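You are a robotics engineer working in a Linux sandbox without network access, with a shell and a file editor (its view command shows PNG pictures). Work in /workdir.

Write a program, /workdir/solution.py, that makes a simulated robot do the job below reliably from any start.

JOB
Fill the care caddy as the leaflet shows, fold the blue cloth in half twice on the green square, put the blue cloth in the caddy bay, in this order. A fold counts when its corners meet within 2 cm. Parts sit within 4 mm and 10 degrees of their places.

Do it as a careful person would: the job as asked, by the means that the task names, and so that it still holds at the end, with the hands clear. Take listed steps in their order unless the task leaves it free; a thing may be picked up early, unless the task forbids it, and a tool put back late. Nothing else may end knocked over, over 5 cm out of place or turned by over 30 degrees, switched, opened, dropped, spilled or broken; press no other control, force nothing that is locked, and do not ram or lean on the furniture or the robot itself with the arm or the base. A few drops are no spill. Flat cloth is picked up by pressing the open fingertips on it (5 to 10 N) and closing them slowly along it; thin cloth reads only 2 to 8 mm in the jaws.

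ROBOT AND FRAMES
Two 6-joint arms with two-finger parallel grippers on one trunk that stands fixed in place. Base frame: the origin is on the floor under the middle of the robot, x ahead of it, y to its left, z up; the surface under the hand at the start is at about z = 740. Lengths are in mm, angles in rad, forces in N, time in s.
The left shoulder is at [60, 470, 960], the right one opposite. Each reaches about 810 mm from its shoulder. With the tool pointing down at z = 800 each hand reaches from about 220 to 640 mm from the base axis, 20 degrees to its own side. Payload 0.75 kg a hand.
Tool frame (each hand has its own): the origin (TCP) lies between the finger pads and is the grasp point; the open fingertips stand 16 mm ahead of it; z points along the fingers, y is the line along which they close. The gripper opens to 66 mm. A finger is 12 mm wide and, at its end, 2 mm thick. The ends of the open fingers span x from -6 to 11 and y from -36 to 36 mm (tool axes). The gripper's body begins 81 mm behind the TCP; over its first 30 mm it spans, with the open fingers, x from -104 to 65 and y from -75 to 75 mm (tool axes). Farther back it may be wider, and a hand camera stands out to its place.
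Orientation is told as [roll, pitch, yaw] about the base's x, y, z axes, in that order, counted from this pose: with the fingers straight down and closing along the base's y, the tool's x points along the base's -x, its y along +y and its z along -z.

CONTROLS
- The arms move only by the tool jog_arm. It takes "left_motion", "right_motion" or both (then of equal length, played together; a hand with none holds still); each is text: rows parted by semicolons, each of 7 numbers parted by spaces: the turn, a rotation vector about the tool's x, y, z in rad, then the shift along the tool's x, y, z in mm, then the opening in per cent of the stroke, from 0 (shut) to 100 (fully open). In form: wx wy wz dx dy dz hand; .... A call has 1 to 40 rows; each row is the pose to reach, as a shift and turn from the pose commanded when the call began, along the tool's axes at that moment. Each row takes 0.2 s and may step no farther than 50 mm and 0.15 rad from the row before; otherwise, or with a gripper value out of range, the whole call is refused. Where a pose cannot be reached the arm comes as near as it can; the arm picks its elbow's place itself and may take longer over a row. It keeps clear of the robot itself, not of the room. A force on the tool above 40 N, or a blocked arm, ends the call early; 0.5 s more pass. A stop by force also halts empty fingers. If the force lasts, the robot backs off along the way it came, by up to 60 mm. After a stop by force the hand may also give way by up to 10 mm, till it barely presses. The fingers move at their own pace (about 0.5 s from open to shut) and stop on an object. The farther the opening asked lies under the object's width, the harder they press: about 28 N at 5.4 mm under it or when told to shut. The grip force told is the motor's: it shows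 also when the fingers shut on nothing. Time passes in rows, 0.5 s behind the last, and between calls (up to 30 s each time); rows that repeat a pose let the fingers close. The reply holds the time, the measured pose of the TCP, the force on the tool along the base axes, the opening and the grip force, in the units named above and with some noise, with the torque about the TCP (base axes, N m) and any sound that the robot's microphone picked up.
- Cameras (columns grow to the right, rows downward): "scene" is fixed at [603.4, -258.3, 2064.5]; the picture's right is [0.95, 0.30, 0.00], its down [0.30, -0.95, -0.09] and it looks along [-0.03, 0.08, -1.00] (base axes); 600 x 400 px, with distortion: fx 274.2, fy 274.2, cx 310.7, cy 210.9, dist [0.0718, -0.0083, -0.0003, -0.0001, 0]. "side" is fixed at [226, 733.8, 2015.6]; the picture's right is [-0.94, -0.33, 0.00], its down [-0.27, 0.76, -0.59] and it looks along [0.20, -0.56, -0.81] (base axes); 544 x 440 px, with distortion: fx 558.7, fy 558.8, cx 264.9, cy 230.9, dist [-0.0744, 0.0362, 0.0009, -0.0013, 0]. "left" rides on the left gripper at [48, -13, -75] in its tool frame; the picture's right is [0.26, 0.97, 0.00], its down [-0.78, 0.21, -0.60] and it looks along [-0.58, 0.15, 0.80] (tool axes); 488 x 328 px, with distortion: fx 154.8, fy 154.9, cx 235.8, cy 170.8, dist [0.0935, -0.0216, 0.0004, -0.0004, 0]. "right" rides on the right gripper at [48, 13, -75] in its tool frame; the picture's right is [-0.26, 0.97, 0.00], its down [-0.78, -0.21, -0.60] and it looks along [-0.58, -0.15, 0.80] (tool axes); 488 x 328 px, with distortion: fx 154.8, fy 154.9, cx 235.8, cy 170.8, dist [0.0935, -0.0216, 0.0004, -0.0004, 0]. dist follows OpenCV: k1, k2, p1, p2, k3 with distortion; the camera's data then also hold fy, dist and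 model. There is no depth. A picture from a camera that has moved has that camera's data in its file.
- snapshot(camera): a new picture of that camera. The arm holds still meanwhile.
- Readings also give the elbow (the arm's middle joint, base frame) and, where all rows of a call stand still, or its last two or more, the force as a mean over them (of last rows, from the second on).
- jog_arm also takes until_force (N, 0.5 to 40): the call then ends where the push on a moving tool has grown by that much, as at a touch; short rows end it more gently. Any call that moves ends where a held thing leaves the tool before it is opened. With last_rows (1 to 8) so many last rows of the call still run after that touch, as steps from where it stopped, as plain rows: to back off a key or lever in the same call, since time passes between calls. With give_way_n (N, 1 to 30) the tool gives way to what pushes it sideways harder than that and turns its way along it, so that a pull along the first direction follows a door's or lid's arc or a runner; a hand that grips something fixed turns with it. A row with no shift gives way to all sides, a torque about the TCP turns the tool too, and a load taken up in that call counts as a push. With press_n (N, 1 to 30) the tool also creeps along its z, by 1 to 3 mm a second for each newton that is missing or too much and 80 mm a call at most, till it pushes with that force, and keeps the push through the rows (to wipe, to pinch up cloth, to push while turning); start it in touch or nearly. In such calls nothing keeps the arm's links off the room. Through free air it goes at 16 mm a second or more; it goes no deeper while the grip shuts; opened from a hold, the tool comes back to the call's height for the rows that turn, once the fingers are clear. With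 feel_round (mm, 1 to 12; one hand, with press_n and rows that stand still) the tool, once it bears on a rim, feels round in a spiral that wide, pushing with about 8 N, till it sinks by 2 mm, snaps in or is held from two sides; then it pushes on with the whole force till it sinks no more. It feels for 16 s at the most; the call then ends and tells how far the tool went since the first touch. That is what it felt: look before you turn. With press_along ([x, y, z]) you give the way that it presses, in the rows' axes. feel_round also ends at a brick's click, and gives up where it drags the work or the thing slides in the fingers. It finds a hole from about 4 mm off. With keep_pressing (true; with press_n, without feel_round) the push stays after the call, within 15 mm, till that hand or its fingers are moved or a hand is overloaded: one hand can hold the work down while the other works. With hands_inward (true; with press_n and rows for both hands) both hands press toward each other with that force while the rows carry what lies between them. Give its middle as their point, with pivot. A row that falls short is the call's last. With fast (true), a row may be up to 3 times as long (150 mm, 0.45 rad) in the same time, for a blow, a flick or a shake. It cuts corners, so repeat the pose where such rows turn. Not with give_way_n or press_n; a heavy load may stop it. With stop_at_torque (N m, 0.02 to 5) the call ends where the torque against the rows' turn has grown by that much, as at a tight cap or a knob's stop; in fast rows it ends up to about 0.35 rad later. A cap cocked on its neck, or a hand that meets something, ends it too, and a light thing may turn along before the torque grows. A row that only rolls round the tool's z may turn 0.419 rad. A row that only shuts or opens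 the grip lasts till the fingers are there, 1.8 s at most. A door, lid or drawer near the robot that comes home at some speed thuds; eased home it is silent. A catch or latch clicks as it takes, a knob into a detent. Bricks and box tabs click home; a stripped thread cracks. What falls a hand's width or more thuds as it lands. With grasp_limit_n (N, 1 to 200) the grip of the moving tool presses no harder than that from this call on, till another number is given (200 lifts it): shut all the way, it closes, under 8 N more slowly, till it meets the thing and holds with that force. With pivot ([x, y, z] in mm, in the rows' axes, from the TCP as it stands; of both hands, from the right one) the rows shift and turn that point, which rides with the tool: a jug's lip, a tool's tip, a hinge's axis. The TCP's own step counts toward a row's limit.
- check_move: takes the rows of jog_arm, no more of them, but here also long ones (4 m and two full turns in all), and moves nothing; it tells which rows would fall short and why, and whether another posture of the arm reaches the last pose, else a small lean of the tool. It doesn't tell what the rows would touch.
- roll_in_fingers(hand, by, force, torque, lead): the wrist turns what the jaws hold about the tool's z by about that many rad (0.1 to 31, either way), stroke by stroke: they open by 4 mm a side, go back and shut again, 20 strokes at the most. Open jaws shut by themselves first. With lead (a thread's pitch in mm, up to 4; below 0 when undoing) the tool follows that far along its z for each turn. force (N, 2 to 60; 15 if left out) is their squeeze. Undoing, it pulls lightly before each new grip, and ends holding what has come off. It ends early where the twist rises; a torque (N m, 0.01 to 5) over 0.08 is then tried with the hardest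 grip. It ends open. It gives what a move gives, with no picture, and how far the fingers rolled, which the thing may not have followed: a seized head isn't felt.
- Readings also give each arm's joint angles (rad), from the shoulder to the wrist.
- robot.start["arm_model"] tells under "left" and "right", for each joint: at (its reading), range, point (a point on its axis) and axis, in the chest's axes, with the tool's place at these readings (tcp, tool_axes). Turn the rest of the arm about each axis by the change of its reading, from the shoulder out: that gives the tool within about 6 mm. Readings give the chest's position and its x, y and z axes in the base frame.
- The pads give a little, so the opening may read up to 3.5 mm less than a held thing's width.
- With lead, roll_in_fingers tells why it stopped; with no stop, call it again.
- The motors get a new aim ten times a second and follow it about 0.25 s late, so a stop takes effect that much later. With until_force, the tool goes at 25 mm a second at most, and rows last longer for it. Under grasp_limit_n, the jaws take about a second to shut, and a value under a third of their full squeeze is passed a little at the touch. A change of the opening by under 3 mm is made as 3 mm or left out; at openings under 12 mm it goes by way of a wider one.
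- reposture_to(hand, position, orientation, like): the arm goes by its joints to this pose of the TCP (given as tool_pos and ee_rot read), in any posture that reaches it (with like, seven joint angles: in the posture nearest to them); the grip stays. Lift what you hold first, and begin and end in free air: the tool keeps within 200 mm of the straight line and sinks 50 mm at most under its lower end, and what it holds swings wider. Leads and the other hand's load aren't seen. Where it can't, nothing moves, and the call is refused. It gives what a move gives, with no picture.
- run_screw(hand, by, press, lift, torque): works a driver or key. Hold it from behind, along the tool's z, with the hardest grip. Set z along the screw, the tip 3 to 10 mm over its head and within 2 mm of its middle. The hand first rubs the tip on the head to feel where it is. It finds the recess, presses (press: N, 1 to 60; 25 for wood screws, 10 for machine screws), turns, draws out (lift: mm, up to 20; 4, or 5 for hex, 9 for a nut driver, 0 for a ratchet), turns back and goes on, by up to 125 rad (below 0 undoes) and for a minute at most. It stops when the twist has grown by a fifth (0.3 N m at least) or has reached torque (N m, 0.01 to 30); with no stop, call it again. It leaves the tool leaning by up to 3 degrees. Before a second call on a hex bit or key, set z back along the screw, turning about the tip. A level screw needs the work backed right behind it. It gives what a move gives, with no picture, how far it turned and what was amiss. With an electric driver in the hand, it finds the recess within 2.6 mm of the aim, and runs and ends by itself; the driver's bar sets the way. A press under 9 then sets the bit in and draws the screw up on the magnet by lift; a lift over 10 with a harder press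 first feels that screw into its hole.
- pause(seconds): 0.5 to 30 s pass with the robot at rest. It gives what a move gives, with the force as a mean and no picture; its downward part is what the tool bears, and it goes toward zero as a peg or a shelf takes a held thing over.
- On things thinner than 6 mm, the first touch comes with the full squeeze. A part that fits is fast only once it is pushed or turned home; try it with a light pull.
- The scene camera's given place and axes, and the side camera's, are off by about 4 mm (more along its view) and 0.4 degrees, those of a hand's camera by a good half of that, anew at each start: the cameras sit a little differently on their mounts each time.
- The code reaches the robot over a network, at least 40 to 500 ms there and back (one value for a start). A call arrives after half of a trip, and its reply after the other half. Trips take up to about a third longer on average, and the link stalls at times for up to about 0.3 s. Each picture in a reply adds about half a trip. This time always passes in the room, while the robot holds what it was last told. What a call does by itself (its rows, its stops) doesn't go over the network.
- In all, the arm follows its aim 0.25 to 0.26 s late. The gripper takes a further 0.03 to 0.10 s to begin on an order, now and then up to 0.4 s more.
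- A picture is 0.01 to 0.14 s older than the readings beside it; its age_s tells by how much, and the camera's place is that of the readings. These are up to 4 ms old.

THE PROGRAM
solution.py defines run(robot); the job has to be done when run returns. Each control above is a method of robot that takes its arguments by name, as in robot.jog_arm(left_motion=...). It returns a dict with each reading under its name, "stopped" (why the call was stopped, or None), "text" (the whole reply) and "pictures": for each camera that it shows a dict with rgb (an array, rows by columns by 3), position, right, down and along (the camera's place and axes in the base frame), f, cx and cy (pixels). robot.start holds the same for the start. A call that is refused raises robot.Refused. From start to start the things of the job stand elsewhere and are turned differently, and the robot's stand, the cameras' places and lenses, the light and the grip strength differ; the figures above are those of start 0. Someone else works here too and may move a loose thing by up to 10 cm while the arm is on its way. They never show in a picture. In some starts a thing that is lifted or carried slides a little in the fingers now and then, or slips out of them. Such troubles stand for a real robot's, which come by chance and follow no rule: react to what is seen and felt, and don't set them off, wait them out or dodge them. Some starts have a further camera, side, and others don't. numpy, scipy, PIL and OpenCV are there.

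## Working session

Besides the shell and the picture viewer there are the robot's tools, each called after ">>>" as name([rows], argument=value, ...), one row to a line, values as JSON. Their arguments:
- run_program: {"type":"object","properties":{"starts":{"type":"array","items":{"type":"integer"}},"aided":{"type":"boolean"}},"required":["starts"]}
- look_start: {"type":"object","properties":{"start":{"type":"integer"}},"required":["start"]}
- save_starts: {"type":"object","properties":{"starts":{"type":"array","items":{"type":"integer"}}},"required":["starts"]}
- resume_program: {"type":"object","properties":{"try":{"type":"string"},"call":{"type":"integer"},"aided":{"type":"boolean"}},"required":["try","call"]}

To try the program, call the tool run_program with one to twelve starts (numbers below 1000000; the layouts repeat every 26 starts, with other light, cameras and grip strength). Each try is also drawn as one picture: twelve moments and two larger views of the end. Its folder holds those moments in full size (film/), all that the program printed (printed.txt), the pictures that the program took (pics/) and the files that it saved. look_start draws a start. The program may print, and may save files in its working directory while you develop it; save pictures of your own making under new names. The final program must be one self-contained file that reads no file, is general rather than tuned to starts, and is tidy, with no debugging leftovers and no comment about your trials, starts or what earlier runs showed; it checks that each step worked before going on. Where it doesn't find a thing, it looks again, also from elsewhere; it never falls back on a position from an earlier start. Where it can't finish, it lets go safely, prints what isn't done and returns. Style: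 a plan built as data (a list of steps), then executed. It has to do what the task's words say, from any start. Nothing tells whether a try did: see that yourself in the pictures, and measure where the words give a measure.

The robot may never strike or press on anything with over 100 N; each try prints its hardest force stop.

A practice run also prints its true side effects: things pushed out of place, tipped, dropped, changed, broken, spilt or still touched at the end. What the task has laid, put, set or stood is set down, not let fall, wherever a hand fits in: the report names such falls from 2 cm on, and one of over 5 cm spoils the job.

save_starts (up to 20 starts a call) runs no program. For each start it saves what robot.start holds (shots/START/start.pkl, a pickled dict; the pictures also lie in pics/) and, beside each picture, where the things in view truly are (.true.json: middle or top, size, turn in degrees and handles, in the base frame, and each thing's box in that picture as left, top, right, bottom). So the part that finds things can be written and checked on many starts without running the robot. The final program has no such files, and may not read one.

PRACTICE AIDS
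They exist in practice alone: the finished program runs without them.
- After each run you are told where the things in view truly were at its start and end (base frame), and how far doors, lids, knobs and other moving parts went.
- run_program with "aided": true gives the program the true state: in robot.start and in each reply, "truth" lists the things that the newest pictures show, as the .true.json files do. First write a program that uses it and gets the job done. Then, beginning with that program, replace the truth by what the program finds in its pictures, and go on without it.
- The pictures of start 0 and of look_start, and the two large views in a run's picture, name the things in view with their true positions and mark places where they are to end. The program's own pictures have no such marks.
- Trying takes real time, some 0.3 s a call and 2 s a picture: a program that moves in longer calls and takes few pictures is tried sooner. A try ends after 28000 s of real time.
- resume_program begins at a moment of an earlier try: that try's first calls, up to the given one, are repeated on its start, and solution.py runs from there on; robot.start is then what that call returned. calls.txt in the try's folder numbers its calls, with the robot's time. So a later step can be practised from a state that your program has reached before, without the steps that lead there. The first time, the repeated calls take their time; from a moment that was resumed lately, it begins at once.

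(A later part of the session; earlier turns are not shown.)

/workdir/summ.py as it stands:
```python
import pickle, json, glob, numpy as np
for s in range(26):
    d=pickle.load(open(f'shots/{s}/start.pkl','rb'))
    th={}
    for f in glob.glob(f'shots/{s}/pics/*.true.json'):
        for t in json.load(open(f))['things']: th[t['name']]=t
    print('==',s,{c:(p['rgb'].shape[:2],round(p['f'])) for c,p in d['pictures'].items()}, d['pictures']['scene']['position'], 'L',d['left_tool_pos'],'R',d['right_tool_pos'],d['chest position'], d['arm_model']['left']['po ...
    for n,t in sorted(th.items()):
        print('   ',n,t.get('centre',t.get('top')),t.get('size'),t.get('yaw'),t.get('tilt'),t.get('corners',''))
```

View /workdir/start0/pics/000_scene.png

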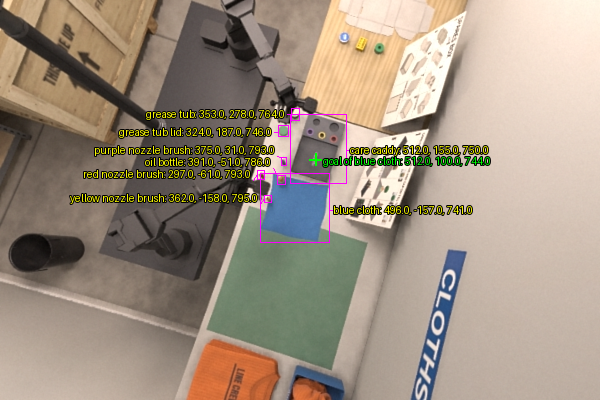

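View /workdir/start0/pics/000_left.png

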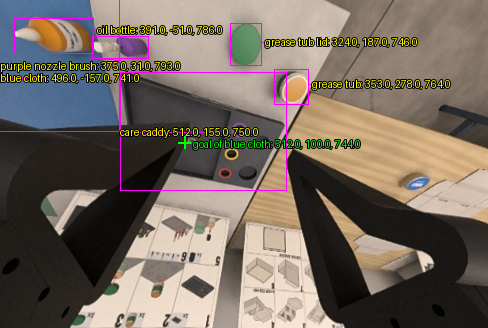

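```bash
cd /workdir; python summ.py | cut -c1-260; cat exp/model.py; cat mont.py; cat t11.py | head -40; python - <<'E'
import json
d=json.load(open('shots/0/pics/000_scene.true.json')) if False else None
import glob
print(glob.glob('shots/0/**',recursive=True))
E
```

```text
== 0 {'scene': ((400, 600), 274), 'right': ((328, 488), 155), 'left': ((328, 488), 155), 'side': ((440, 544), 559)} [ 603.4 -258.3 2064.5] L [375.7, 181.0, 995.9] R [315.4, -158.7, 1057.2] [-0.1, 0.2, 960.1] [60.0, 470.0, 0.0]
    blue cloth [496.0, -157.0, 741.0] None None None [[338.0, -28.0, 741.0], [365.0, -307.0, 741.0], [647.0, -282.0, 741.0], [617.0, -3.0, 743.0]]
    caddy bay [512.0, 100.0, 744.0] [180.0, 180.0] 90.0 None 
    care caddy [512.0, 155.0, 750.0] [300.0, 190.0, 20.0] -90.0 0 
    grease tub [353.0, 278.0, 764.0] [44.0, 44.0, 48.0] -93.0 0 
    grease tub lid [324.0, 187.0, 746.0] [48.0, 48.0, 13.0] 103.0 0 
    green square [577.0, -515.0, 740.0] [600.0, 600.0] 90.0 None 
    oil bottle [391.0, -51.0, 786.0] [32.0, 32.0, 90.0] -162.0 2 
    oil bottle cap [316.0, -163.0, 749.0] [18.0, 18.0, 25.0] -60.0 90 
    purple nozzle brush [375.0, 31.0, 793.0] [20.0, 20.0, 107.0] -76.0 0 
    red nozzle brush [297.0, -61.0, 793.0] [20.0, 20.0, 107.0] -71.0 0 
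    yellow nozzle brush [362.0, -158.0, 795.0] [20.0, 20.0, 107.0] -90.0 0 
== 1 {'scene': ((400, 600), 497), 'right': ((328, 488), 155), 'left': ((328, 488), 155), 'side': ((440, 544), 567)} [  72.9  -99.1 1995.5] L [377.2, 177.7, 996.5] R [323.4, -141.1, 1034.3] [-0.0, -0.0, 960.0] [60.0, 470.0, 0.0]
    blue cloth [452.0, -188.0, 741.0] None None None [[265.0, -106.0, 741.0], [363.0, -365.0, 741.0], [630.0, -271.0, 741.0], [529.0, -8.0, 743.0]]
    caddy bay [462.0, 100.0, 744.0] [180.0, 180.0] 90.0 None 
    care caddy [462.0, 155.0, 750.0] [300.0, 190.0, 20.0] -90.0 0 
    grease tub [318.0, 280.0, 764.0] [44.0, 44.0, 48.0] 23.0 0 
    grease tub lid [275.0, 195.0, 746.0] [48.0, 48.0, 13.0] 81.0 0 
    green square [527.0, -515.0, 740.0] [600.0, 600.0] 90.0 None 
    oil bottle [314.0, 113.0, 785.0] [32.0, 32.0, 90.0] -151.0 0 
    oil bottle cap [294.0, -17.0, 749.0] [18.0, 18.0, 25.0] 88.0 90 
    purple nozzle brush [327.0, 33.0, 793.0] [20.0, 20.0, 107.0] -76.0 0 
    red nozzle brush [277.0, -146.0, 793.0] [20.0, 20.0, 107.0] -61.0 0 
    yellow nozzle brush [325.0, -76.0, 793.0] [20.0, 20.0, 107.0] -124.0 0 
== 2 {'scene': ((400, 600), 463), 'right': ((328, 488), 155), 'left': ((328, 488), 155), 'side': ((440, 544), 380)} [ 703.2   40.5 2000.7] L [326.3, 134.7, 1042.8] R [314.6, -161.8, 1062.7] [0.0, 0.0, 960.1] [60.0, 470.0, 0.0]
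    blue cloth [545.0, -183.0, 741.0] None None None [[396.0, -41.0, 741.0], [402.0, -319.0, 741.0], [685.0, -320.0, 741.0], [678.0, -40.0, 743.0]]
    caddy bay [512.0, 50.0, 744.0] [180.0, 180.0] 90.0 None 
    care caddy [512.0, 105.0, 750.0] [300.0, 190.0, 20.0] -90.0 0 
    grease tub [373.0, 237.0, 764.0] [44.0, 44.0, 48.0] 151.0 0 
    grease tub lid [318.0, 147.0, 746.0] [48.0, 48.0, 13.0] -174.0 0 
    green square [577.0, -565.0, 740.0] [600.0, 600.0] 90.0 None 
    oil bottle [304.0, 66.0, 785.0] [32.0, 32.0, 90.0] 139.0 0 
    oil bottle cap [352.0, 51.0, 749.0] [18.0, 18.0, 25.0] -167.0 90 
    purple nozzle brush [417.0, -84.0, 795.0] [20.0, 20.0, 107.0] -79.0 1 
    red nozzle brush [290.0, -78.0, 793.0] [20.0, 20.0, 107.0] -102.0 0 
    yellow nozzle brush [313.0, -134.0, 793.0] [20.0, 20.0, 107.0] -98.0 0 
== 3 {'scene': ((400, 600), 550), 'right': ((328, 488), 155), 'left': ((328, 488), 155), 'side': ((440, 544), 458)} [ -86.1 -368.6 2330.8] L [287.9, 12.6, 1057.7] R [394.8, -315.7, 1065.2] [0.2, -0.1, 960.1] [60.0, 470.0, 0.0]
    blue cloth [551.0, -256.0, 745.0] None None None [[380.0, -168.0, 741.0], [443.0, -418.0, 741.0], [718.0, -354.0, 741.0], [635.0, -87.0, 744.0]]
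    caddy bay [512.0, -50.0, 744.0] [180.0, 180.0] 90.0 None 
    care caddy [512.0, 5.0, 750.0] [300.0, 190.0, 20.0] -90.0 0 
    grease tub [311.0, 142.0, 764.0] [44.0, 44.0, 48.0] -124.0 0 
    grease tub lid [307.0, 19.0, 746.0] [48.0, 48.0, 13.0] 144.0 0 
    green square [577.0, -665.0, 740.0] [600.0, 600.0] 90.0 None 
    oil bottle [391.0, -232.0, 785.0] [32.0, 32.0, 90.0] 50.0 0 
    purple nozzle brush [382.0, -90.0, 793.0] [20.0, 20.0, 107.0] -91.0 0 
    red nozzle brush [348.0, -130.0, 793.0] [20.0, 20.0, 107.0] -111.0 0 
    yellow nozzle brush [337.0, -313.0, 793.0] [20.0, 20.0, 107.0] -102.0 0 
== 4 {'scene': ((400, 600), 428), 'right': ((328, 488), 155), 'left': ((328, 488), 155), 'side': ((440, 544), 567)} [ 141.9 -104.3 1965.2] L [329.4, 125.0, 994.4] R [356.6, -216.5, 1028.2] [-0.1, -0.0, 960.1] [60.0, 470.0, 0.0]
    blue cloth [523.0, -220.0, 741.0] None None None [[343.0, -123.0, 741.0], [422.0, -391.0, 741.0], [694.0, -316.0, 741.0], [613.0, -47.0, 743.0]]
    caddy bay [512.0, 50.0, 744.0] [180.0, 180.0] 90.0 None 
    care caddy [512.0, 105.0, 750.0] [300.0, 190.0, 20.0] -90.0 0 
    grease tub [367.0, 28.0, 764.0] [44.0, 44.0, 48.0] -104.0 0 
    grease tub lid [307.0, 176.0, 746.0] [48.0, 48.0, 13.0] 113.0 0 
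    green square [577.0, -565.0, 740.0] [600.0, 600.0] 90.0 None 
    oil bottle [392.0, -140.0, 786.0] [32.0, 32.0, 90.0] 179.0 2 
    oil bottle cap [300.0, -16.0, 749.0] [18.0, 18.0, 25.0] 131.0 90 
    purple nozzle brush [425.0, -86.0, 793.0] [20.0, 20.0, 107.0] -86.0 0 
    red nozzle brush [344.0, -177.0, 793.0] [20.0, 20.0, 107.0] -105.0 0 
    yellow nozzle brush [366.0, -239.0, 750.0] [20.0, 20.0, 107.0] -28.0 93 
== 5 {'scene': ((400, 600), 390), 'right': ((328, 488), 155), 'left': ((328, 488), 155), 'side': ((440, 544), 554)} [ 727.3  -22.  2011.5] L [337.6, 102.9, 982.9] R [314.2, -161.9, 1034.3] [0.1, -0.2, 960.1] [60.0, 470.0, 0.0]
    blue cloth [576.0, -182.0, 741.0] None None None [[425.0, -46.0, 751.0], [438.0, -324.0, 741.0], [720.0, -314.0, 741.0], [704.0, -33.0, 743.0]]
    caddy bay [512.0, 50.0, 744.0] [180.0, 180.0] 90.0 None 
    care caddy [512.0, 105.0, 750.0] [300.0, 190.0, 20.0] -90.0 0 
    grease tub [310.0, 216.0, 764.0] [44.0, 44.0, 48.0] 100.0 0 
    grease tub lid [294.0, 75.0, 746.0] [48.0, 48.0, 13.0] 90.0 0 
    green square [577.0, -565.0, 740.0] [600.0, 600.0] 90.0 None 
    oil bottle [394.0, -87.0, 785.0] [32.0, 32.0, 90.0] 147.0 0 
    oil bottle cap [338.0, -228.0, 749.0] [18.0, 18.0, 25.0] 133.0 90 
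    purple nozzle brush [361.0, 33.0, 793.0] [20.0, 20.0, 107.0] -57.0 0 
    red nozzle brush [308.0, -87.0, 793.0] [20.0, 20.0, 107.0] -75.0 0 
    yellow nozzle brush [391.0, -194.0, 793.0] [20.0, 20.0, 107.0] -64.0 0 
== 6 {'scene': ((400, 600), 420), 'right': ((328, 488), 155), 'left': ((328, 488), 155), 'side': ((440, 544), 396)} [ 647.2 -199.6 2058.8] L [341.2, 88.3, 986.0] R [375.4, -279.1, 1027.2] [-0.0, -0.1, 959.8] [60.0, 470.0, 0.0]
    blue cloth [567.0, -298.0, 741.0] None None None [[394.0, -394.0, 741.0], [667.0, -466.0, 741.0], [733.0, -193.0, 743.0], [461.0, -121.0, 741.0]]
    caddy bay [562.0, 0.0, 744.0] [180.0, 180.0] 90.0 None 
    care caddy [562.0, 55.0, 750.0] [300.0, 190.0, 20.0] -90.0 0 
    grease tub [408.0, 188.0, 764.0] [44.0, 44.0, 48.0] 80.0 0 
    grease tub lid [394.0, 106.0, 746.0] [48.0, 48.0, 13.0] 2.0 0 
    green square [627.0, -615.0, 740.0] [600.0, 600.0] 90.0 None 
    oil bottle [362.0, -4.0, 785.0] [32.0, 32.0, 90.0] -60.0 0 
    oil bottle cap [393.0, -175.0, 749.0] [18.0, 18.0, 25.0] 119.0 90 
    purple nozzle brush [435.0, -13.0, 793.0] [20.0, 20.0, 107.0] -76.0 0 
    red nozzle brush [419.0, -105.0, 793.0] [20.0, 20.0, 107.0] -71.0 0 
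    yellow nozzle brush [472.0, -296.0, 794.0] [20.0, 20.0, 107.0] -117.0 0 
== 7 {'scene': ((400, 600), 436), 'right': ((328, 488), 155), 'left': ((328, 488), 155), 'side': ((440, 544), 433)} [ 804.8 -128.1 2034.2] L [333.8, 112.8, 979.1] R [312.5, -164.3, 1042.6] [-0.0, 0.1, 960.1] [60.0, 470.0, 0.0]
    blue cloth [618.0, -195.0, 741.0] None None None [[468.0, -53.0, 741.0], [476.0, -334.0, 741.0], [759.0, -332.0, 741.0], [752.0, -51.0, 743.0]]
    caddy bay [562.0, 50.0, 744.0] [180.0, 180.0] 90.0 None 
    care caddy [562.0, 105.0, 750.0] [300.0, 190.0, 20.0] -90.0 0 
    grease tub [356.0, 228.0, 764.0] [44.0, 44.0, 48.0] 39.0 0 
    grease tub lid [385.0, 130.0, 746.0] [48.0, 48.0, 13.0] -162.0 0 
    green square [627.0, -565.0, 740.0] [600.0, 600.0] 90.0 None 
    oil bottle [407.0, 60.0, 785.0] [32.0, 32.0, 90.0] 23.0 0 
    oil bottle cap [409.0, -152.0, 749.0] [18.0, 18.0, 25.0] 113.0 90 
    purple nozzle brush [388.0, -36.0, 793.0] [20.0, 20.0, 107.0] -79.0 0 
    red nozzle brush [392.0, -102.0, 793.0] [20.0, 20.0, 107.0] -92.0 0 
    yellow nozzle brush [427.0, -226.0, 793.0] [20.0, 20.0, 107.0] -94.0 0 
== 8 {'scene': ((400, 600), 284), 'right': ((328, 488), 155), 'left': ((328, 488), 155), 'side': ((440, 544), 413)} [ 929.4 -367.3 2003. ] L [411.0, 248.6, 984.5] R [340.3, -89.0, 1004.0] [0.0, 0.1, 959.8] [60.0, 470.0, 0.0]
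    blue cloth [621.0, -150.0, 741.0] None None None [[470.0, -280.0, 741.0], [753.0, -295.0, 741.0], [764.0, -15.0, 743.0], [481.0, 2.0, 741.0]]
    caddy bay [562.0, 100.0, 744.0] [180.0, 180.0] 90.0 None 
    care caddy [562.0, 155.0, 750.0] [300.0, 190.0, 20.0] -90.0 0 
    grease tub [379.0, 282.0, 764.0] [44.0, 44.0, 48.0] 115.0 0 
    grease tub lid [375.0, 120.0, 746.0] [48.0, 48.0, 13.0] 73.0 0 
    green square [627.0, -515.0, 740.0] [600.0, 600.0] 90.0 None 
    oil bottle [372.0, -158.0, 785.0] [32.0, 32.0, 90.0] 141.0 0 
    oil bottle cap [383.0, 200.0, 749.0] [18.0, 18.0, 25.0] 123.0 90 
    purple nozzle brush [459.0, -55.0, 793.0] [20.0, 20.0, 107.0] -61.0 0 
    red nozzle brush [346.0, 0.0, 793.0] [20.0, 20.0, 107.0] -84.0 0 
    yellow nozzle brush [412.0, -78.0, 793.0] [20.0, 20.0, 107.0] -108.0 0 
== 9 {'scene': ((400, 600), 454), 'right': ((328, 488), 155), 'left': ((328, 488), 155), 'side': ((440, 544), 541)} [ 1.1000e+00 -3.5320e+02  1.9695e+03] L [338.7, 100.6, 1047.9] R [376.1, -179.3, 996.2] [0.1, 0.0, 959.9] [60.0, 470.0, 0.0]
    blue cloth [510.0, -174.0, 742.0] None None None [[320.0, -105.0, 741.0], [429.0, -355.0, 741.0], [691.0, -247.0, 741.0], [579.0, 10.0, 743.0]]
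    caddy bay [462.0, 100.0, 744.0] [180.0, 180.0] 90.0 None 
    care caddy [462.0, 155.0, 750.0] [300.0, 190.0, 20.0] -90.0 0 
    grease tub [312.0, 259.0, 764.0] [44.0, 44.0, 48.0] -50.0 0 
    grease tub lid [274.0, 177.0, 746.0] [48.0, 48.0, 13.0] 5.0 0 
    green square [527.0, -515.0, 740.0] [600.0, 600.0] 90.0 None 
    oil bottle [269.0, 112.0, 785.0] [32.0, 32.0, 90.0] -45.0 0 
    purple nozzle brush [351.0, -39.0, 793.0] [20.0, 20.0, 107.0] -117.0 0 
    red nozzle brush [304.0, -50.0, 793.0] [20.0, 20.0, 107.0] -119.0 0 
    yellow nozzle brush [265.0, -113.0, 793.0] [20.0, 20.0, 107.0] -56.0 0 
== 10 {'scene': ((400, 600), 524), 'right': ((328, 488), 155), 'left': ((328, 488), 155), 'side': ((440, 544), 383)} [ 716.1 -128.5 2012.1] L [288.6, 15.0, 1075.7] R [448.7, -386.4, 999.1] [0.0, -0.2, 960.0] [60.0, 470.0, 0.0]
    blue cloth [495.0, -314.0, 741.0] None None None [[327.0, -195.0, 741.0], [376.0, -472.0, 741.0], [655.0, -427.0, 741.0], [606.0, -152.0, 743.0]]
    caddy bay [512.0, -50.0, 744.0] [180.0, 180.0] 90.0 None 
    care caddy [512.0, 5.0, 750.0] [300.0, 190.0, 20.0] -90.0 0 
    grease tub [362.0, 130.0, 764.0] [44.0, 44.0, 48.0] -94.0 0 
    grease tub lid [342.0, 35.0, 746.0] [48.0, 48.0, 13.0] -141.0 0 
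    green square [577.0, -665.0, 740.0] [600.0, 600.0] 90.0 None 
    oil bottle [348.0, -52.0, 785.0] [32.0, 32.0, 90.0] -64.0 0 
    oil bottle cap [329.0, -261.0, 749.0] [18.0, 18.0, 25.0] -69.0 90 
    purple nozzle brush [385.0, -251.0, 795.0] [20.0, 20.0, 107.0] -106.0 1 
    red nozzle brush [386.0, -117.0, 793.0] [20.0, 20.0, 107.0] -94.0 0 
    yellow nozzle brush [408.0, -353.0, 794.0] [20.0, 20.0, 107.0] -81.0 0 
== 11 {'scene': ((400, 600), 480), 'right': ((328, 488), 155), 'left': ((328, 488), 155), 'side': ((440, 544), 567)} [ 167.9 -168.1 2040.5] L [343.9, 76.3, 1027.4] R [396.6, -215.0, 982.0] [-0.1, 0.0, 959.8] [60.0, 470.0, 0.0]
    blue cloth [542.0, -143.0, 745.0] None None None [[389.0, -11.0, 752.0], [405.0, -281.0, 741.0], [689.0, -272.0, 741.0], [661.0, 8.0, 743.0]]
    caddy bay [512.0, 50.0, 744.0] [180.0, 180.0] 90.0 None 
    caddy leaflet [791.0, -69.0, 873.0] [420.0, 193.0, 265.0] -82.0 0 
    care caddy [512.0, 105.0, 750.0] [300.0, 190.0, 20.0] -90.0 0 
    grease tub [301.0, 229.0, 764.0] [44.0, 44.0, 48.0] 153.0 0 
    grease tub lid [352.0, 128.0, 746.0] [48.0, 48.0, 13.0] 87.0 0 
    green square [577.0, -565.0, 740.0] [600.0, 600.0] 90.0 None 
    oil bottle [307.0, 70.0, 785.0] [32.0, 32.0, 90.0] 179.0 0 
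    oil bottle cap [418.0, -185.0, 749.0] [18.0, 18.0, 25.0] 88.0 90 
    purple nozzle brush [330.0, 19.0, 793.0] [20.0, 20.0, 107.0] -101.0 0 
    red nozzle brush [299.0, -140.0, 793.0] [20.0, 20.0, 107.0] -115.0 0 
    yellow nozzle brush [387.0, -105.0, 793.0] [20.0, 20.0, 107.0] -91.0 0 
== 12 {'scene': ((400, 600), 480), 'right': ((328, 488), 155), 'left': ((328, 488), 155), 'side': ((440, 544), 441)} [ 683.7 -285.3 2058.7] L [336.1, 107.6, 998.9] R [341.7, -240.4, 1067.2] [0.1, 0.2, 960.0] [60.0, 470.0, 0.0]
    blue cloth [563.0, -228.0, 742.0] None None None [[402.0, -344.0, 741.0], [683.0, -383.0, 741.0], [714.0, -105.0, 750.0], [436.0, -85.0, 779.0]]
    caddy bay [512.0, 0.0, 744.0] [180.0, 180.0] 90.0 None 
    care caddy [512.0, 55.0, 750.0] [300.0, 190.0, 20.0] -90.0 0 
    grease tub [298.0, 169.0, 764.0] [44.0, 44.0, 48.0] -73.0 0 
    grease tub lid [355.0, -19.0, 746.0] [48.0, 48.0, 13.0] -107.0 0 
    green square [577.0, -615.0, 740.0] [600.0, 600.0] 90.0 None 
    oil bottle [391.0, -270.0, 785.0] [32.0, 32.0, 90.0] 157.0 0 
    oil bottle cap [380.0, 77.0, 749.0] [18.0, 18.0, 25.0] 75.0 90 
    purple nozzle brush [387.0, -172.0, 793.0] [20.0, 20.0, 107.0] -119.0 0 
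    red nozzle brush [343.0, -78.0, 793.0] [20.0, 20.0, 107.0] -88.0 0 
    yellow nozzle brush [323.0, -185.0, 793.0] [20.0, 20.0, 107.0] -106.0 0 
== 13 {'scene': ((400, 600), 542), 'right': ((328, 488), 155), 'left': ((328, 488), 155), 'side': ((440, 544), 465)} [-147.1  343.  1641.2] L [392.9, 137.6, 972.5] R [371.2, -189.2, 1027.2] [-0.1, -0.0, 959.9] [60.0, 470.0, 0.0]
    blue cloth [534.0, -192.0, 742.0] None None None [[358.0, -285.0, 741.0], [630.0, -363.0, 741.0], [702.0, -91.0, 743.0], [431.0, -31.0, 781.0]]
    caddy bay [512.0, 50.0, 744.0] [180.0, 180.0] 90.0 None 
    care caddy [512.0, 105.0, 750.0] [300.0, 190.0, 20.0] -90.0 0 
    grease tub [316.0, 212.0, 764.0] [44.0, 44.0, 48.0] -161.0 0 
    grease tub lid [337.0, 100.0, 746.0] [48.0, 48.0, 13.0] -36.0 0 
    green square [577.0, -565.0, 740.0] [600.0, 600.0] 90.0 None 
    oil bottle [301.0, 34.0, 785.0] [32.0, 32.0, 90.0] 87.0 0 
    oil bottle cap [377.0, -175.0, 749.0] [18.0, 18.0, 25.0] 80.0 90 
    purple nozzle brush [381.0, -122.0, 793.0] [20.0, 20.0, 107.0] -105.0 0 
    red nozzle brush [331.0, -121.0, 793.0] [20.0, 20.0, 107.0] -121.0 0 
    yellow nozzle brush [334.0, -197.0, 793.0] [20.0, 20.0, 107.0] -91.0 0 
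== 14 {'scene': ((400, 600), 347), 'right': ((328, 488), 155), 'left': ((328, 488), 155), 'side': ((440, 544), 567)} [ 615.9 -324.9 2073.1] L [260.1, 127.1, 1081.8] R [327.3, -130.8, 1027.6] [-0.1, -0.1, 960.0] [60.0, 470.0, 0.0]
< truncated lines 169-193 >
...43.0], [366.0, -60.0, 741.0]]
    caddy bay [512.0, 50.0, 744.0] [180.0, 180.0] 90.0 None 
    care caddy [512.0, 105.0, 750.0] [300.0, 190.0, 20.0] -90.0 0 
    grease tub [307.0, 170.0, 764.0] [44.0, 44.0, 48.0] -95.0 0 
    grease tub lid [373.0, 167.0, 746.0] [48.0, 48.0, 13.0] -103.0 0 
    green square [577.0, -565.0, 740.0] [600.0, 600.0] 90.0 None 
    oil bottle [326.0, 60.0, 785.0] [32.0, 32.0, 90.0] 105.0 0 
    oil bottle cap [386.0, -11.0, 749.0] [18.0, 18.0, 25.0] -147.0 90 
    purple nozzle brush [373.0, -90.0, 795.0] [20.0, 20.0, 107.0] -91.0 0 
    red nozzle brush [300.0, -132.0, 750.0] [20.0, 20.0, 107.0] -97.0 90 
    yellow nozzle brush [315.0, -161.0, 793.0] [20.0, 20.0, 107.0] -89.0 0 
== 17 {'scene': ((400, 600), 395), 'right': ((328, 488), 155), 'left': ((328, 488), 155), 'side': ((440, 544), 358)} [ 585.7  -95.2 2075. ] L [336.2, 105.4, 1049.1] R [351.3, -225.5, 1000.4] [0.1, 0.1, 960.1] [60.0, 470.0, 0.0]
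    blue cloth [518.0, -222.0, 741.0] None None None [[336.0, -131.0, 741.0], [422.0, -394.0, 741.0], [692.0, -310.0, 741.0], [601.0, -47.0, 743.0]]
    caddy bay [512.0, 50.0, 744.0] [180.0, 180.0] 90.0 None 
    care caddy [512.0, 105.0, 750.0] [300.0, 190.0, 20.0] -90.0 0 
    grease tub [304.0, 247.0, 764.0] [44.0, 44.0, 48.0] -153.0 0 
    grease tub lid [341.0, 133.0, 746.0] [48.0, 48.0, 13.0] -138.0 0 
    green square [577.0, -565.0, 740.0] [600.0, 600.0] 90.0 None 
    oil bottle [340.0, 52.0, 785.0] [32.0, 32.0, 90.0] 85.0 0 
    oil bottle cap [418.0, -79.0, 749.0] [18.0, 18.0, 25.0] 69.0 90 
    purple nozzle brush [365.0, -14.0, 793.0] [20.0, 20.0, 107.0] -91.0 0 
    red nozzle brush [304.0, -119.0, 793.0] [20.0, 20.0, 107.0] -68.0 0 
    yellow nozzle brush [351.0, -175.0, 793.0] [20.0, 20.0, 107.0] -68.0 0 
== 18 {'scene': ((400, 600), 470), 'right': ((328, 488), 155), 'left': ((328, 488), 155), 'side': ((440, 544), 567)} [ 804.   -29.1 1999.7] L [276.4, 84.7, 1052.3] R [306.4, -176.0, 1079.0] [-0.0, -0.1, 959.9] [60.0, 470.0, 0.0]
    blue cloth [495.0, -223.0, 741.0] None None None [[336.0, -344.0, 741.0], [618.0, -376.0, 741.0], [645.0, -97.0, 743.0], [364.0, -64.0, 741.0]]
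    caddy bay [512.0, 50.0, 744.0] [180.0, 180.0] 90.0 None 
    care caddy [512.0, 105.0, 750.0] [300.0, 190.0, 20.0] -90.0 0 
    grease tub [316.0, 222.0, 764.0] [44.0, 44.0, 48.0] -99.0 0 
    grease tub lid [363.0, 36.0, 746.0] [48.0, 48.0, 13.0] 99.0 0 
    green square [577.0, -565.0, 740.0] [600.0, 600.0] 90.0 None 
    oil bottle [379.0, -41.0, 785.0] [32.0, 32.0, 90.0] 152.0 0 
    oil bottle cap [374.0, 186.0, 749.0] [18.0, 18.0, 25.0] 131.0 90 
    purple nozzle brush [282.0, -62.0, 793.0] [20.0, 20.0, 107.0] -103.0 0 
    red nozzle brush [286.0, -123.0, 793.0] [20.0, 20.0, 107.0] -121.0 0 
    yellow nozzle brush [343.0, -230.0, 793.0] [20.0, 20.0, 107.0] -63.0 0 
== 19 {'scene': ((400, 600), 436), 'right': ((328, 488), 155), 'left': ((328, 488), 155), 'side': ((440, 544), 459)} [ 587.3  -32.3 2019.1] L [350.4, 36.2, 1031.7] R [395.9, -340.0, 1011.7] [0.0, -0.0, 960.1] [60.0, 470.0, 0.0]
    blue cloth [571.0, -283.0, 741.0] None None None [[387.0, -355.0, 741.0], [649.0, -462.0, 741.0], [748.0, -199.0, 743.0], [485.0, -97.0, 741.0]]
    caddy bay [562.0, 0.0, 744.0] [180.0, 180.0] 90.0 None 
    care caddy [562.0, 55.0, 750.0] [300.0, 190.0, 20.0] -90.0 0 
    grease tub [412.0, 183.0, 764.0] [44.0, 44.0, 48.0] -90.0 0 
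    grease tub lid [377.0, -13.0, 746.0] [48.0, 48.0, 13.0] -131.0 0 
    green square [627.0, -615.0, 740.0] [600.0, 600.0] 90.0 None 
    oil bottle [428.0, -117.0, 785.0] [32.0, 32.0, 90.0] -178.0 0 
    oil bottle cap [388.0, -297.0, 749.0] [18.0, 18.0, 25.0] -44.0 90 
    purple nozzle brush [458.0, -160.0, 793.0] [20.0, 20.0, 107.0] -97.0 0 
    red nozzle brush [384.0, -166.0, 793.0] [20.0, 20.0, 107.0] -93.0 0 
    yellow nozzle brush [333.0, -296.0, 793.0] [20.0, 20.0, 107.0] -54.0 0 
== 20 {'scene': ((400, 600), 431), 'right': ((328, 488), 155), 'left': ((328, 488), 155), 'side': ((440, 544), 394)} [ 103.6 -357.1 2024.4] L [335.7, 107.7, 1002.0] R [367.9, -194.6, 992.1] [0.1, -0.2, 959.9] [60.0, 470.0, 0.0]
    blue cloth [468.0, -206.0, 741.0] None None None [[316.0, -331.0, 741.0], [597.0, -352.0, 741.0], [611.0, -73.0, 743.0], [331.0, -54.0, 741.0]]
    caddy bay [512.0, 50.0, 744.0] [180.0, 180.0] 90.0 None 
    care caddy [512.0, 105.0, 750.0] [300.0, 190.0, 20.0] -90.0 0 
    grease tub [313.0, 228.0, 764.0] [44.0, 44.0, 48.0] -77.0 0 
    grease tub lid [310.0, 83.0, 746.0] [48.0, 48.0, 13.0] 176.0 0 
    green square [577.0, -565.0, 740.0] [600.0, 600.0] 90.0 None 
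    oil bottle [331.0, -190.0, 786.0] [32.0, 32.0, 90.0] -21.0 5 
    oil bottle cap [341.0, 146.0, 749.0] [18.0, 18.0, 25.0] 107.0 90 
    purple nozzle brush [403.0, -114.0, 794.0] [20.0, 20.0, 107.0] -65.0 0 
    red nozzle brush [359.0, -27.0, 793.0] [20.0, 20.0, 107.0] -119.0 0 
    yellow nozzle brush [277.0, -168.0, 793.0] [20.0, 20.0, 107.0] -77.0 0 
== 21 {'scene': ((400, 600), 297), 'right': ((328, 488), 155), 'left': ((328, 488), 155), 'side': ((440, 544), 396)} [ 610.8 -509.  2023.9] L [346.3, 67.8, 1036.3] R [312.0, -166.2, 1071.8] [-0.1, 0.1, 960.0] [60.0, 470.0, 0.0]
    blue cloth [544.0, -233.0, 741.0] None None None [[386.0, -353.0, 741.0], [668.0, -385.0, 741.0], [691.0, -106.0, 743.0], [416.0, -73.0, 741.0]]
    caddy bay [512.0, 50.0, 744.0] [180.0, 180.0] 90.0 None 
    care caddy [512.0, 105.0, 750.0] [300.0, 190.0, 20.0] -90.0 0 
    grease tub [366.0, 170.0, 764.0] [44.0, 44.0, 48.0] -88.0 0 
    grease tub lid [305.0, 95.0, 746.0] [48.0, 48.0, 13.0] 98.0 0 
    green square [577.0, -565.0, 740.0] [600.0, 600.0] 90.0 None 
    oil bottle [353.0, 29.0, 785.0] [32.0, 32.0, 90.0] 171.0 0 
    oil bottle cap [321.0, -127.0, 749.0] [18.0, 18.0, 25.0] 70.0 90 
    purple nozzle brush [436.0, -83.0, 795.0] [20.0, 20.0, 107.0] -61.0 0 
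    red nozzle brush [350.0, -202.0, 793.0] [20.0, 20.0, 107.0] -76.0 0 
    yellow nozzle brush [278.0, -132.0, 793.0] [20.0, 20.0, 107.0] -95.0 0 
== 22 {'scene': ((400, 600), 539), 'right': ((328, 488), 155), 'left': ((328, 488), 155), 'side': ((440, 544), 567)} [  34.9 -162.8 2318.4] L [285.5, 38.0, 1065.8] R [391.3, -284.1, 1063.7] [0.2, 0.2, 960.0] [60.0, 470.0, 0.0]
    blue cloth [571.0, -254.0, 741.0] None None None [[418.0, -373.0, 741.0], [699.0, -402.0, 741.0], [714.0, -122.0, 750.0], [433.0, -103.0, 741.0]]
    caddy bay [512.0, 0.0, 744.0] [180.0, 180.0] 90.0 None 
    care caddy [512.0, 55.0, 750.0] [300.0, 190.0, 20.0] -90.0 0 
    grease tub [336.0, 130.0, 764.0] [44.0, 44.0, 48.0] -117.0 0 
    grease tub lid [315.0, 24.0, 746.0] [48.0, 48.0, 13.0] 40.0 0 
    green square [577.0, -615.0, 740.0] [600.0, 600.0] 90.0 None 
    oil bottle [392.0, -167.0, 785.0] [32.0, 32.0, 90.0] 82.0 0 
    oil bottle cap [420.0, -123.0, 749.0] [18.0, 18.0, 25.0] 135.0 90 
    purple nozzle brush [391.0, -46.0, 793.0] [20.0, 20.0, 107.0] -90.0 0 
    red nozzle brush [312.0, -181.0, 793.0] [20.0, 20.0, 107.0] -58.0 0 
    yellow nozzle brush [423.0, -288.0, 793.0] [20.0, 20.0, 107.0] -127.0 0 
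== 23 {'scene': ((400, 600), 488), 'right': ((328, 488), 155), 'left': ((328, 488), 155), 'side': ((440, 544), 361)} [ 799.  -275.3 2029.6] L [329.3, 126.6, 1004.4] R [272.7, -94.8, 1058.2] [-0.2, -0.2, 960.1] [60.0, 470.0, 0.0]
    blue cloth [489.0, -204.0, 741.0] None None None [[337.0, -330.0, 741.0], [617.0, -351.0, 741.0], [632.0, -72.0, 743.0], [353.0, -54.0, 741.0]]
    caddy bay [512.0, 50.0, 744.0] [180.0, 180.0] 90.0 None 
    care caddy [512.0, 105.0, 750.0] [300.0, 190.0, 20.0] -90.0 0 
    grease tub [335.0, 225.0, 764.0] [44.0, 44.0, 48.0] -89.0 0 
    grease tub lid [314.0, 82.0, 746.0] [48.0, 48.0, 13.0] -156.0 0 
    green square [577.0, -565.0, 740.0] [600.0, 600.0] 90.0 None 
    oil bottle [392.0, -108.0, 786.0] [32.0, 32.0, 90.0] -41.0 1 
    oil bottle cap [380.0, 76.0, 749.0] [18.0, 18.0, 25.0] 49.0 90 
    purple nozzle brush [327.0, -44.0, 793.0] [20.0, 20.0, 107.0] -88.0 0 
    red nozzle brush [380.0, -3.0, 793.0] [20.0, 20.0, 107.0] -87.0 0 
    yellow nozzle brush [305.0, -132.0, 793.0] [20.0, 20.0, 107.0] -64.0 0 
== 24 {'scene': ((400, 600), 458), 'right': ((328, 488), 155), 'left': ((328, 488), 155), 'side': ((440, 544), 444)} [ 791.  -286.5 2029.8] L [344.3, 74.1, 976.6] R [365.9, -199.3, 1033.2] [-0.1, -0.2, 960.0] [60.0, 470.0, 0.0]
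    blue cloth [506.0, -219.0, 741.0] None None None [[357.0, -76.0, 741.0], [363.0, -357.0, 741.0], [646.0, -356.0, 741.0], [641.0, -76.0, 743.0]]
    caddy bay [512.0, 50.0, 744.0] [180.0, 180.0] 90.0 None 
    caddy leaflet [747.0, 32.0, 873.0] [420.0, 193.0, 265.0] -91.0 0 
    care caddy [512.0, 105.0, 750.0] [300.0, 190.0, 20.0] -90.0 0 
    grease tub [373.0, 199.0, 764.0] [44.0, 44.0, 48.0] 75.0 0 
    grease tub lid [318.0, 100.0, 746.0] [48.0, 48.0, 13.0] 104.0 0 
    green square [577.0, -565.0, 740.0] [600.0, 600.0] 90.0 None 
    oil bottle [365.0, 24.0, 785.0] [32.0, 32.0, 90.0] -178.0 0 
    oil bottle cap [329.0, -208.0, 749.0] [18.0, 18.0, 25.0] 140.0 90 
    purple nozzle brush [284.0, -88.0, 793.0] [20.0, 20.0, 107.0] -58.0 0 
    red nozzle brush [331.0, -69.0, 793.0] [20.0, 20.0, 107.0] -57.0 0 
    yellow nozzle brush [345.0, -159.0, 793.0] [20.0, 20.0, 107.0] -97.0 0 
== 25 {'scene': ((400, 600), 550), 'right': ((328, 488), 155), 'left': ((328, 488), 155), 'side': ((440, 544), 356)} [ 502.8 1038.4 1630.3] L [341.0, 91.2, 987.2] R [384.7, -158.2, 975.1] [0.1, -0.0, 960.1] [60.0, 470.0, 0.0]
    blue cloth [492.0, -232.0, 741.0] None None None [[310.0, -310.0, 741.0], [574.0, -410.0, 741.0], [668.0, -145.0, 743.0], [414.0, -48.0, 744.0]]
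    caddy bay [512.0, 50.0, 744.0] [180.0, 180.0] 90.0 None 
    caddy leaflet [776.0, -67.0, 873.0] [420.0, 193.0, 265.0] -95.0 0 
    care caddy [512.0, 105.0, 750.0] [300.0, 190.0, 20.0] -90.0 0 
    grease tub [328.0, 246.0, 764.0] [44.0, 44.0, 48.0] -91.0 0 
    grease tub lid [364.0, 62.0, 746.0] [48.0, 48.0, 13.0] -152.0 0 
    green square [577.0, -565.0, 740.0] [600.0, 600.0] 90.0 None 
    oil bottle [310.0, -186.0, 785.0] [32.0, 32.0, 90.0] 60.0 0 
    oil bottle cap [436.0, -77.0, 749.0] [18.0, 18.0, 25.0] 179.0 90 
    purple nozzle brush [376.0, -60.0, 793.0] [20.0, 20.0, 107.0] -78.0 0 
    red nozzle brush [297.0, -56.0, 793.0] [20.0, 20.0, 107.0] -69.0 0 
    yellow nozzle brush [370.0, -108.0, 793.0] [20.0, 20.0, 107.0] -96.0 0 
def run(robot):
    L,R=Arm(robot,'left'),Arm(robot,'right')
    cal=calibrate(robot,L,R); th=robot.truth
    print(len(cal.rings),'caddy',cal.caddy[:3,3]-th['care caddy']['centre'],bearing(cal.caddy[:3,0]),'sq',cal.square[:3,3]-th['green square']['top'],bearing(cal.square[:3,0]))
    for a in(L,R): print(a.name,np.degrees(a.errors[:6]),a.errors[6:12],np.degrees(a.errors[12:]))
    out={'cal':cal,'open':[],'grip':[],'parts':[]}
    # settle test and fingers at several openings
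    L.swing(tool_pose([400,330,TRAVEL],0))
    for k,(p,h,t) in enumerate([([500,200,850],-30,10),([500,200,800],-30,10),([560,220,850],0,30),([560,220,795],0,30),([460,270,850],-30,0),([460,270,800],-30,0)]):
        T=tool_pose(np.array(p)+(cal.caddy[:3,3]-[512,155,0])*[1,1,0],h,t); L.line(T,80); e=[L.tool[:3,3]-T[:3,3]]
        for i in range(5): L.settle(T,0,0,1); e.append(L.tool[:3,3]-T[:3,3])
        print(*np.round(e,1))
    rise(L); park(L)
    R.swing(tool_pose([500,-520,850],0,-25))
    for w in(66,50,33,16,0): R.set_opening(w,3); out['open'].append(R.look())
    R.set_opening(66)
    R.swing(tool_pose([400,-50,930],45,0)); rt=R.tool
    for hd,tl,d in((-60,40,240),(-45,70,240),(-100,45,220),(-20,45,220)):
        T=tool_pose(rt[:3,3]+[0,0,30]-d*level(hd)*.8,hd,tl-25)
        print('slack',L.slack(T)); L.swing(T); out['grip'].append((L.look(),R.tool))
    park(L)
    for sp in(90,180):
        R.swing(tool_pose([400,-50,930],45,0,sp-20*(sp>100))); L.swing(tool_pose([300,130,960],-60,20)); out['grip'].append((L.look(),R.tool)); park(L)
    park(R)
    for n in('grease tub','grease tub lid','oil bottle','oil bottle cap','red nozzle brush','yellow nozzle brush','purple nozzle brush'):
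        c=np.array(th[n]['centre']); A=L if c[1]>0 else R; park(R if A is L else L)
        for T in viewpoints(A,c,4,heights=(880,),farthest=300): A.swing(T); out['parts'].append((n,A.look()))
    out['truth']=th
    pickle.dump(out,open('out.pkl','wb'))
import sys,cv2,numpy as np,os
# mont.py out cols scale files...
out,cols,sc=sys.argv[1],int(sys.argv[2]),float(sys.argv[3]); ims=[]
for f in sys.argv[4:]:
    im=cv2.imread(f); im=cv2.resize(im,None,fx=sc,fy=sc,interpolation=cv2.INTER_CUBIC if sc>=1 else cv2.INTER_AREA)
    cv2.putText(im,os.path.basename(f)[:-4],(3,14),0,0.5,(0,255,255),1); ims.append(im)
H=max(i.shape[0] for i in ims);W=max(i.shape[1] for i in ims)
ims=[cv2.copyMakeBorder(i,0,H-i.shape[0],0,W-i.shape[1],0) for i in ims]
while len(ims)%cols: ims.append(ims[0]*0)
cv2.imwrite(out,np.vstack([np.hstack(ims[i:i+cols]) for i in range(0,len(ims),cols)]))
from lib import *
import pickle
def rect(p,O,U,V,ur,vr,res,gain=220,gam=1,grid=10):
    u,v=np.meshgrid(np.arange(*ur,res),np.arange(vr[1],vr[0],-res))
    P=O+u[...,None]*U+v[...,None]*V; uv=p.pixels(P).astype(np.float32)
    im=cv2.remap(p.rgb,uv[...,0],uv[...,1],cv2.INTER_CUBIC).clip(0,9)**gam; im=(im[...,::-1]*gain).clip(0,255).astype(np.uint8).copy()
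    for a in range(-200,201,grid):
        x=int((a-ur[0])/res); y=int((vr[1]-a)/res)
        if a%(2*grid)==0: cv2.putText(im,str(a),(x-8,10),0,.33,(255,0,0),1); cv2.putText(im,str(a),(0,y+3),0,.33,(255,0,0),1)
        for b in range(-200,201,grid): cv2.circle(im,(x,int((vr[1]-b)/res)),1,(255,255,0) if a*b else (0,0,255),-1)
    return im
if __name__=='__main__':
  o=pickle.load(open('model2.pkl','rb')); ims=[]
  for p,T in o['grip']: print(apply(inverse(T),p.camera[:3,3]).round())
  for k,ax in((1,0),(5,0),(4,1),(2,1)):
    p,T=o['grip'][k]; ims.append(rect(p,T[:3,3],T[:3,ax],-T[:3,2],(-120,100),(-30,170),.5,gam=.6))
  top=np.hstack(ims); ims=[]
  for s,k in((2,0),(2,3),(2,5),(2,8),(16,8),(2,16),(2,20),(2,24)):
    o=pickle.load(open(f'model{s}.pkl','rb')); off=(o['cal'].caddy[:3,3]-o['truth']['care caddy']['centre'])*[1,1,0]
    n,p=o['parts'][k]; c=np.array(o['truth'][n]['centre'])+off; c[2]=o['truth'][n]['foot_top_z'][0]; d=c-p.camera[:3,3]; print(n,np.degrees(np.arctan2(-d[2],norm(d[:2]))).round(),round(norm(d)))
    ims.append(rect(p,c,unit(np.cross(d,UP)),UP,(-27.5,27.5),(-15,125),.25))
  cv2.imwrite('v/a.png',np.vstack([top,np.hstack(ims)]))
['shots/0/', 'shots/0/start.pkl', 'shots/0/pics', 'shots/0/pics/000_scene.png', 'shots/0/pics/000_left.json', 'shots/0/pics/000_left.png', 'shots/0/pics/000_side.true.json', 'shots/0/pics/000_scene.json', 'shots/0/pics/000_scene.true.json', 'shots/0/pics/000_right.true.json', 'shots/0/pics/000_right.png', 'shots/0/pics/000_left.true.json', 'shots/0/pics/000_side.json', 'shots/0/pics/000_right.json', 'shots/0/pics/000_side.png']
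```

```bash
cd /workdir; python - <<'E'
import json,pickle
d=json.load(open('shots/7/pics/000_scene.true.json'))
for t in (d if isinstance(d,list) else d.get('things',d)):
    if 'cloth' in t['name'] or 'cap' in t['name'] or 'red' in t['name']: print(t)
s=pickle.load(open('shots/7/start.pkl','rb'))
print(s.keys()); print(s['arm_model']['right']['range'])
from lib import *
o=pickle.load(open('model2.pkl','rb'))
ims=[(p.rgb[...,::-1].clip(0,9)**.6*220).clip(0,255).astype(np.uint8) for p in o['open']]
print([p.width for p in o['open']])
cv2.imwrite('v/a.png',np.vstack([np.hstack(ims[:2]),np.hstack([ims[2],ims[4]])]))
E
head -c 600 runs/006_start7/calls.txt; ls runs/006_start7 runs/006_start7/film
```

```text
{'name': 'red nozzle brush', 'centre': [392.0, -102.0, 793.0], 'size': [20.0, 20.0, 107.0], 'yaw': -92.0, 'tilt': 0, 'foot_top_z': [740.0, 847.0], 'box': [370, 155, 381, 171]}
{'name': 'oil bottle cap', 'centre': [409.0, -152.0, 749.0], 'size': [18.0, 18.0, 25.0], 'yaw': 113.0, 'tilt': 90, 'foot_top_z': [740.0, 758.0], 'box': [352, 161, 360, 171]}
{'name': 'blue cloth', 'centre': [618.0, -195.0, 741.0], 'corners': [[468.0, -53.0, 741.0], [476.0, -334.0, 741.0], [759.0, -332.0, 741.0], [752.0, -51.0, 743.0]], 'top_z': 743.0, 'own_corners': [[468.0, -53.0, 741.0], [476.0, -334.0, 741.0], [759.0, -332.0, 741.0], [752.0, -51.0, 743.0]], 'lies_open': 1.0, 'box': [257, 165, 378, 284]}
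dict_keys(['stopped', 'text', 'clock', 'left_tool_pos', 'left_ee_rot', 'left_contact_force', 'left_torque', 'left_gripper_width', 'left_finger_force', 'left_joint angles', 'left_elbow', 'right_tool_pos', 'right_ee_rot', 'right_contact_force', 'right_torque', 'right_gripper_width', 'right_finger_force', 'right_joint angles', 'right_elbow', 'chest position', 'chest axes', 'pictures', 'arm_model'])
[[-3.05433, 3.05433], [-1.81514, 1.22173], [0.0, 0.0], [0.03491, 3.10669], [-3.05433, 3.05433], [-1.8326, 2.19911], [-3.05433, 3.05433]]
[65.9, 50.0, 33.0, 16.0, 0.0]
1 3.6 s jog_arm
2 9.9 s jog_arm
3 10.0 s snapshot
4 13.3 s jog_arm
5 13.4 s snapshot
6 16.6 s jog_arm
7 16.7 s snapshot
8 20.4 s jog_arm
9 20.5 s snapshot
10 24.1 s jog_arm
11 24.1 s snapshot
12 27.9 s jog_arm
13 28.0 s snapshot
14 31.9 s jog_arm
15 32.0 s snapshot
16 36.0 s jog_arm
17 41.0 s jog_arm
18 41.0 s snapshot
19 44.1 s jog_arm
20 44.2 s snapshot
21 46.6 s jog_arm
22 46.7 s snapshot
23 51.2 s jog_arm
24 51.3 s snapshot
25 60.2 s jog_arm
26 60.9 s jog_arm
27 61.0 s snapshot
28 65.9 s jog_arm
29 66.0 s snapshot
30 70.9 s jog_arm
31 70.9 s snapshot
32 78.9 s jog_arm
runs/006_start7:
calls.txt
film
film.png
log.pkl
pics
printed.txt
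solution.py

runs/006_start7/film:
00_0s.png
01_10s.png
02_17s.png
03_24s.png
04_32s.png
05_41s.png
06_47s.png
07_60s.png
08_66s.png
09_71s.png
10_79s.png
11_79s.png
```

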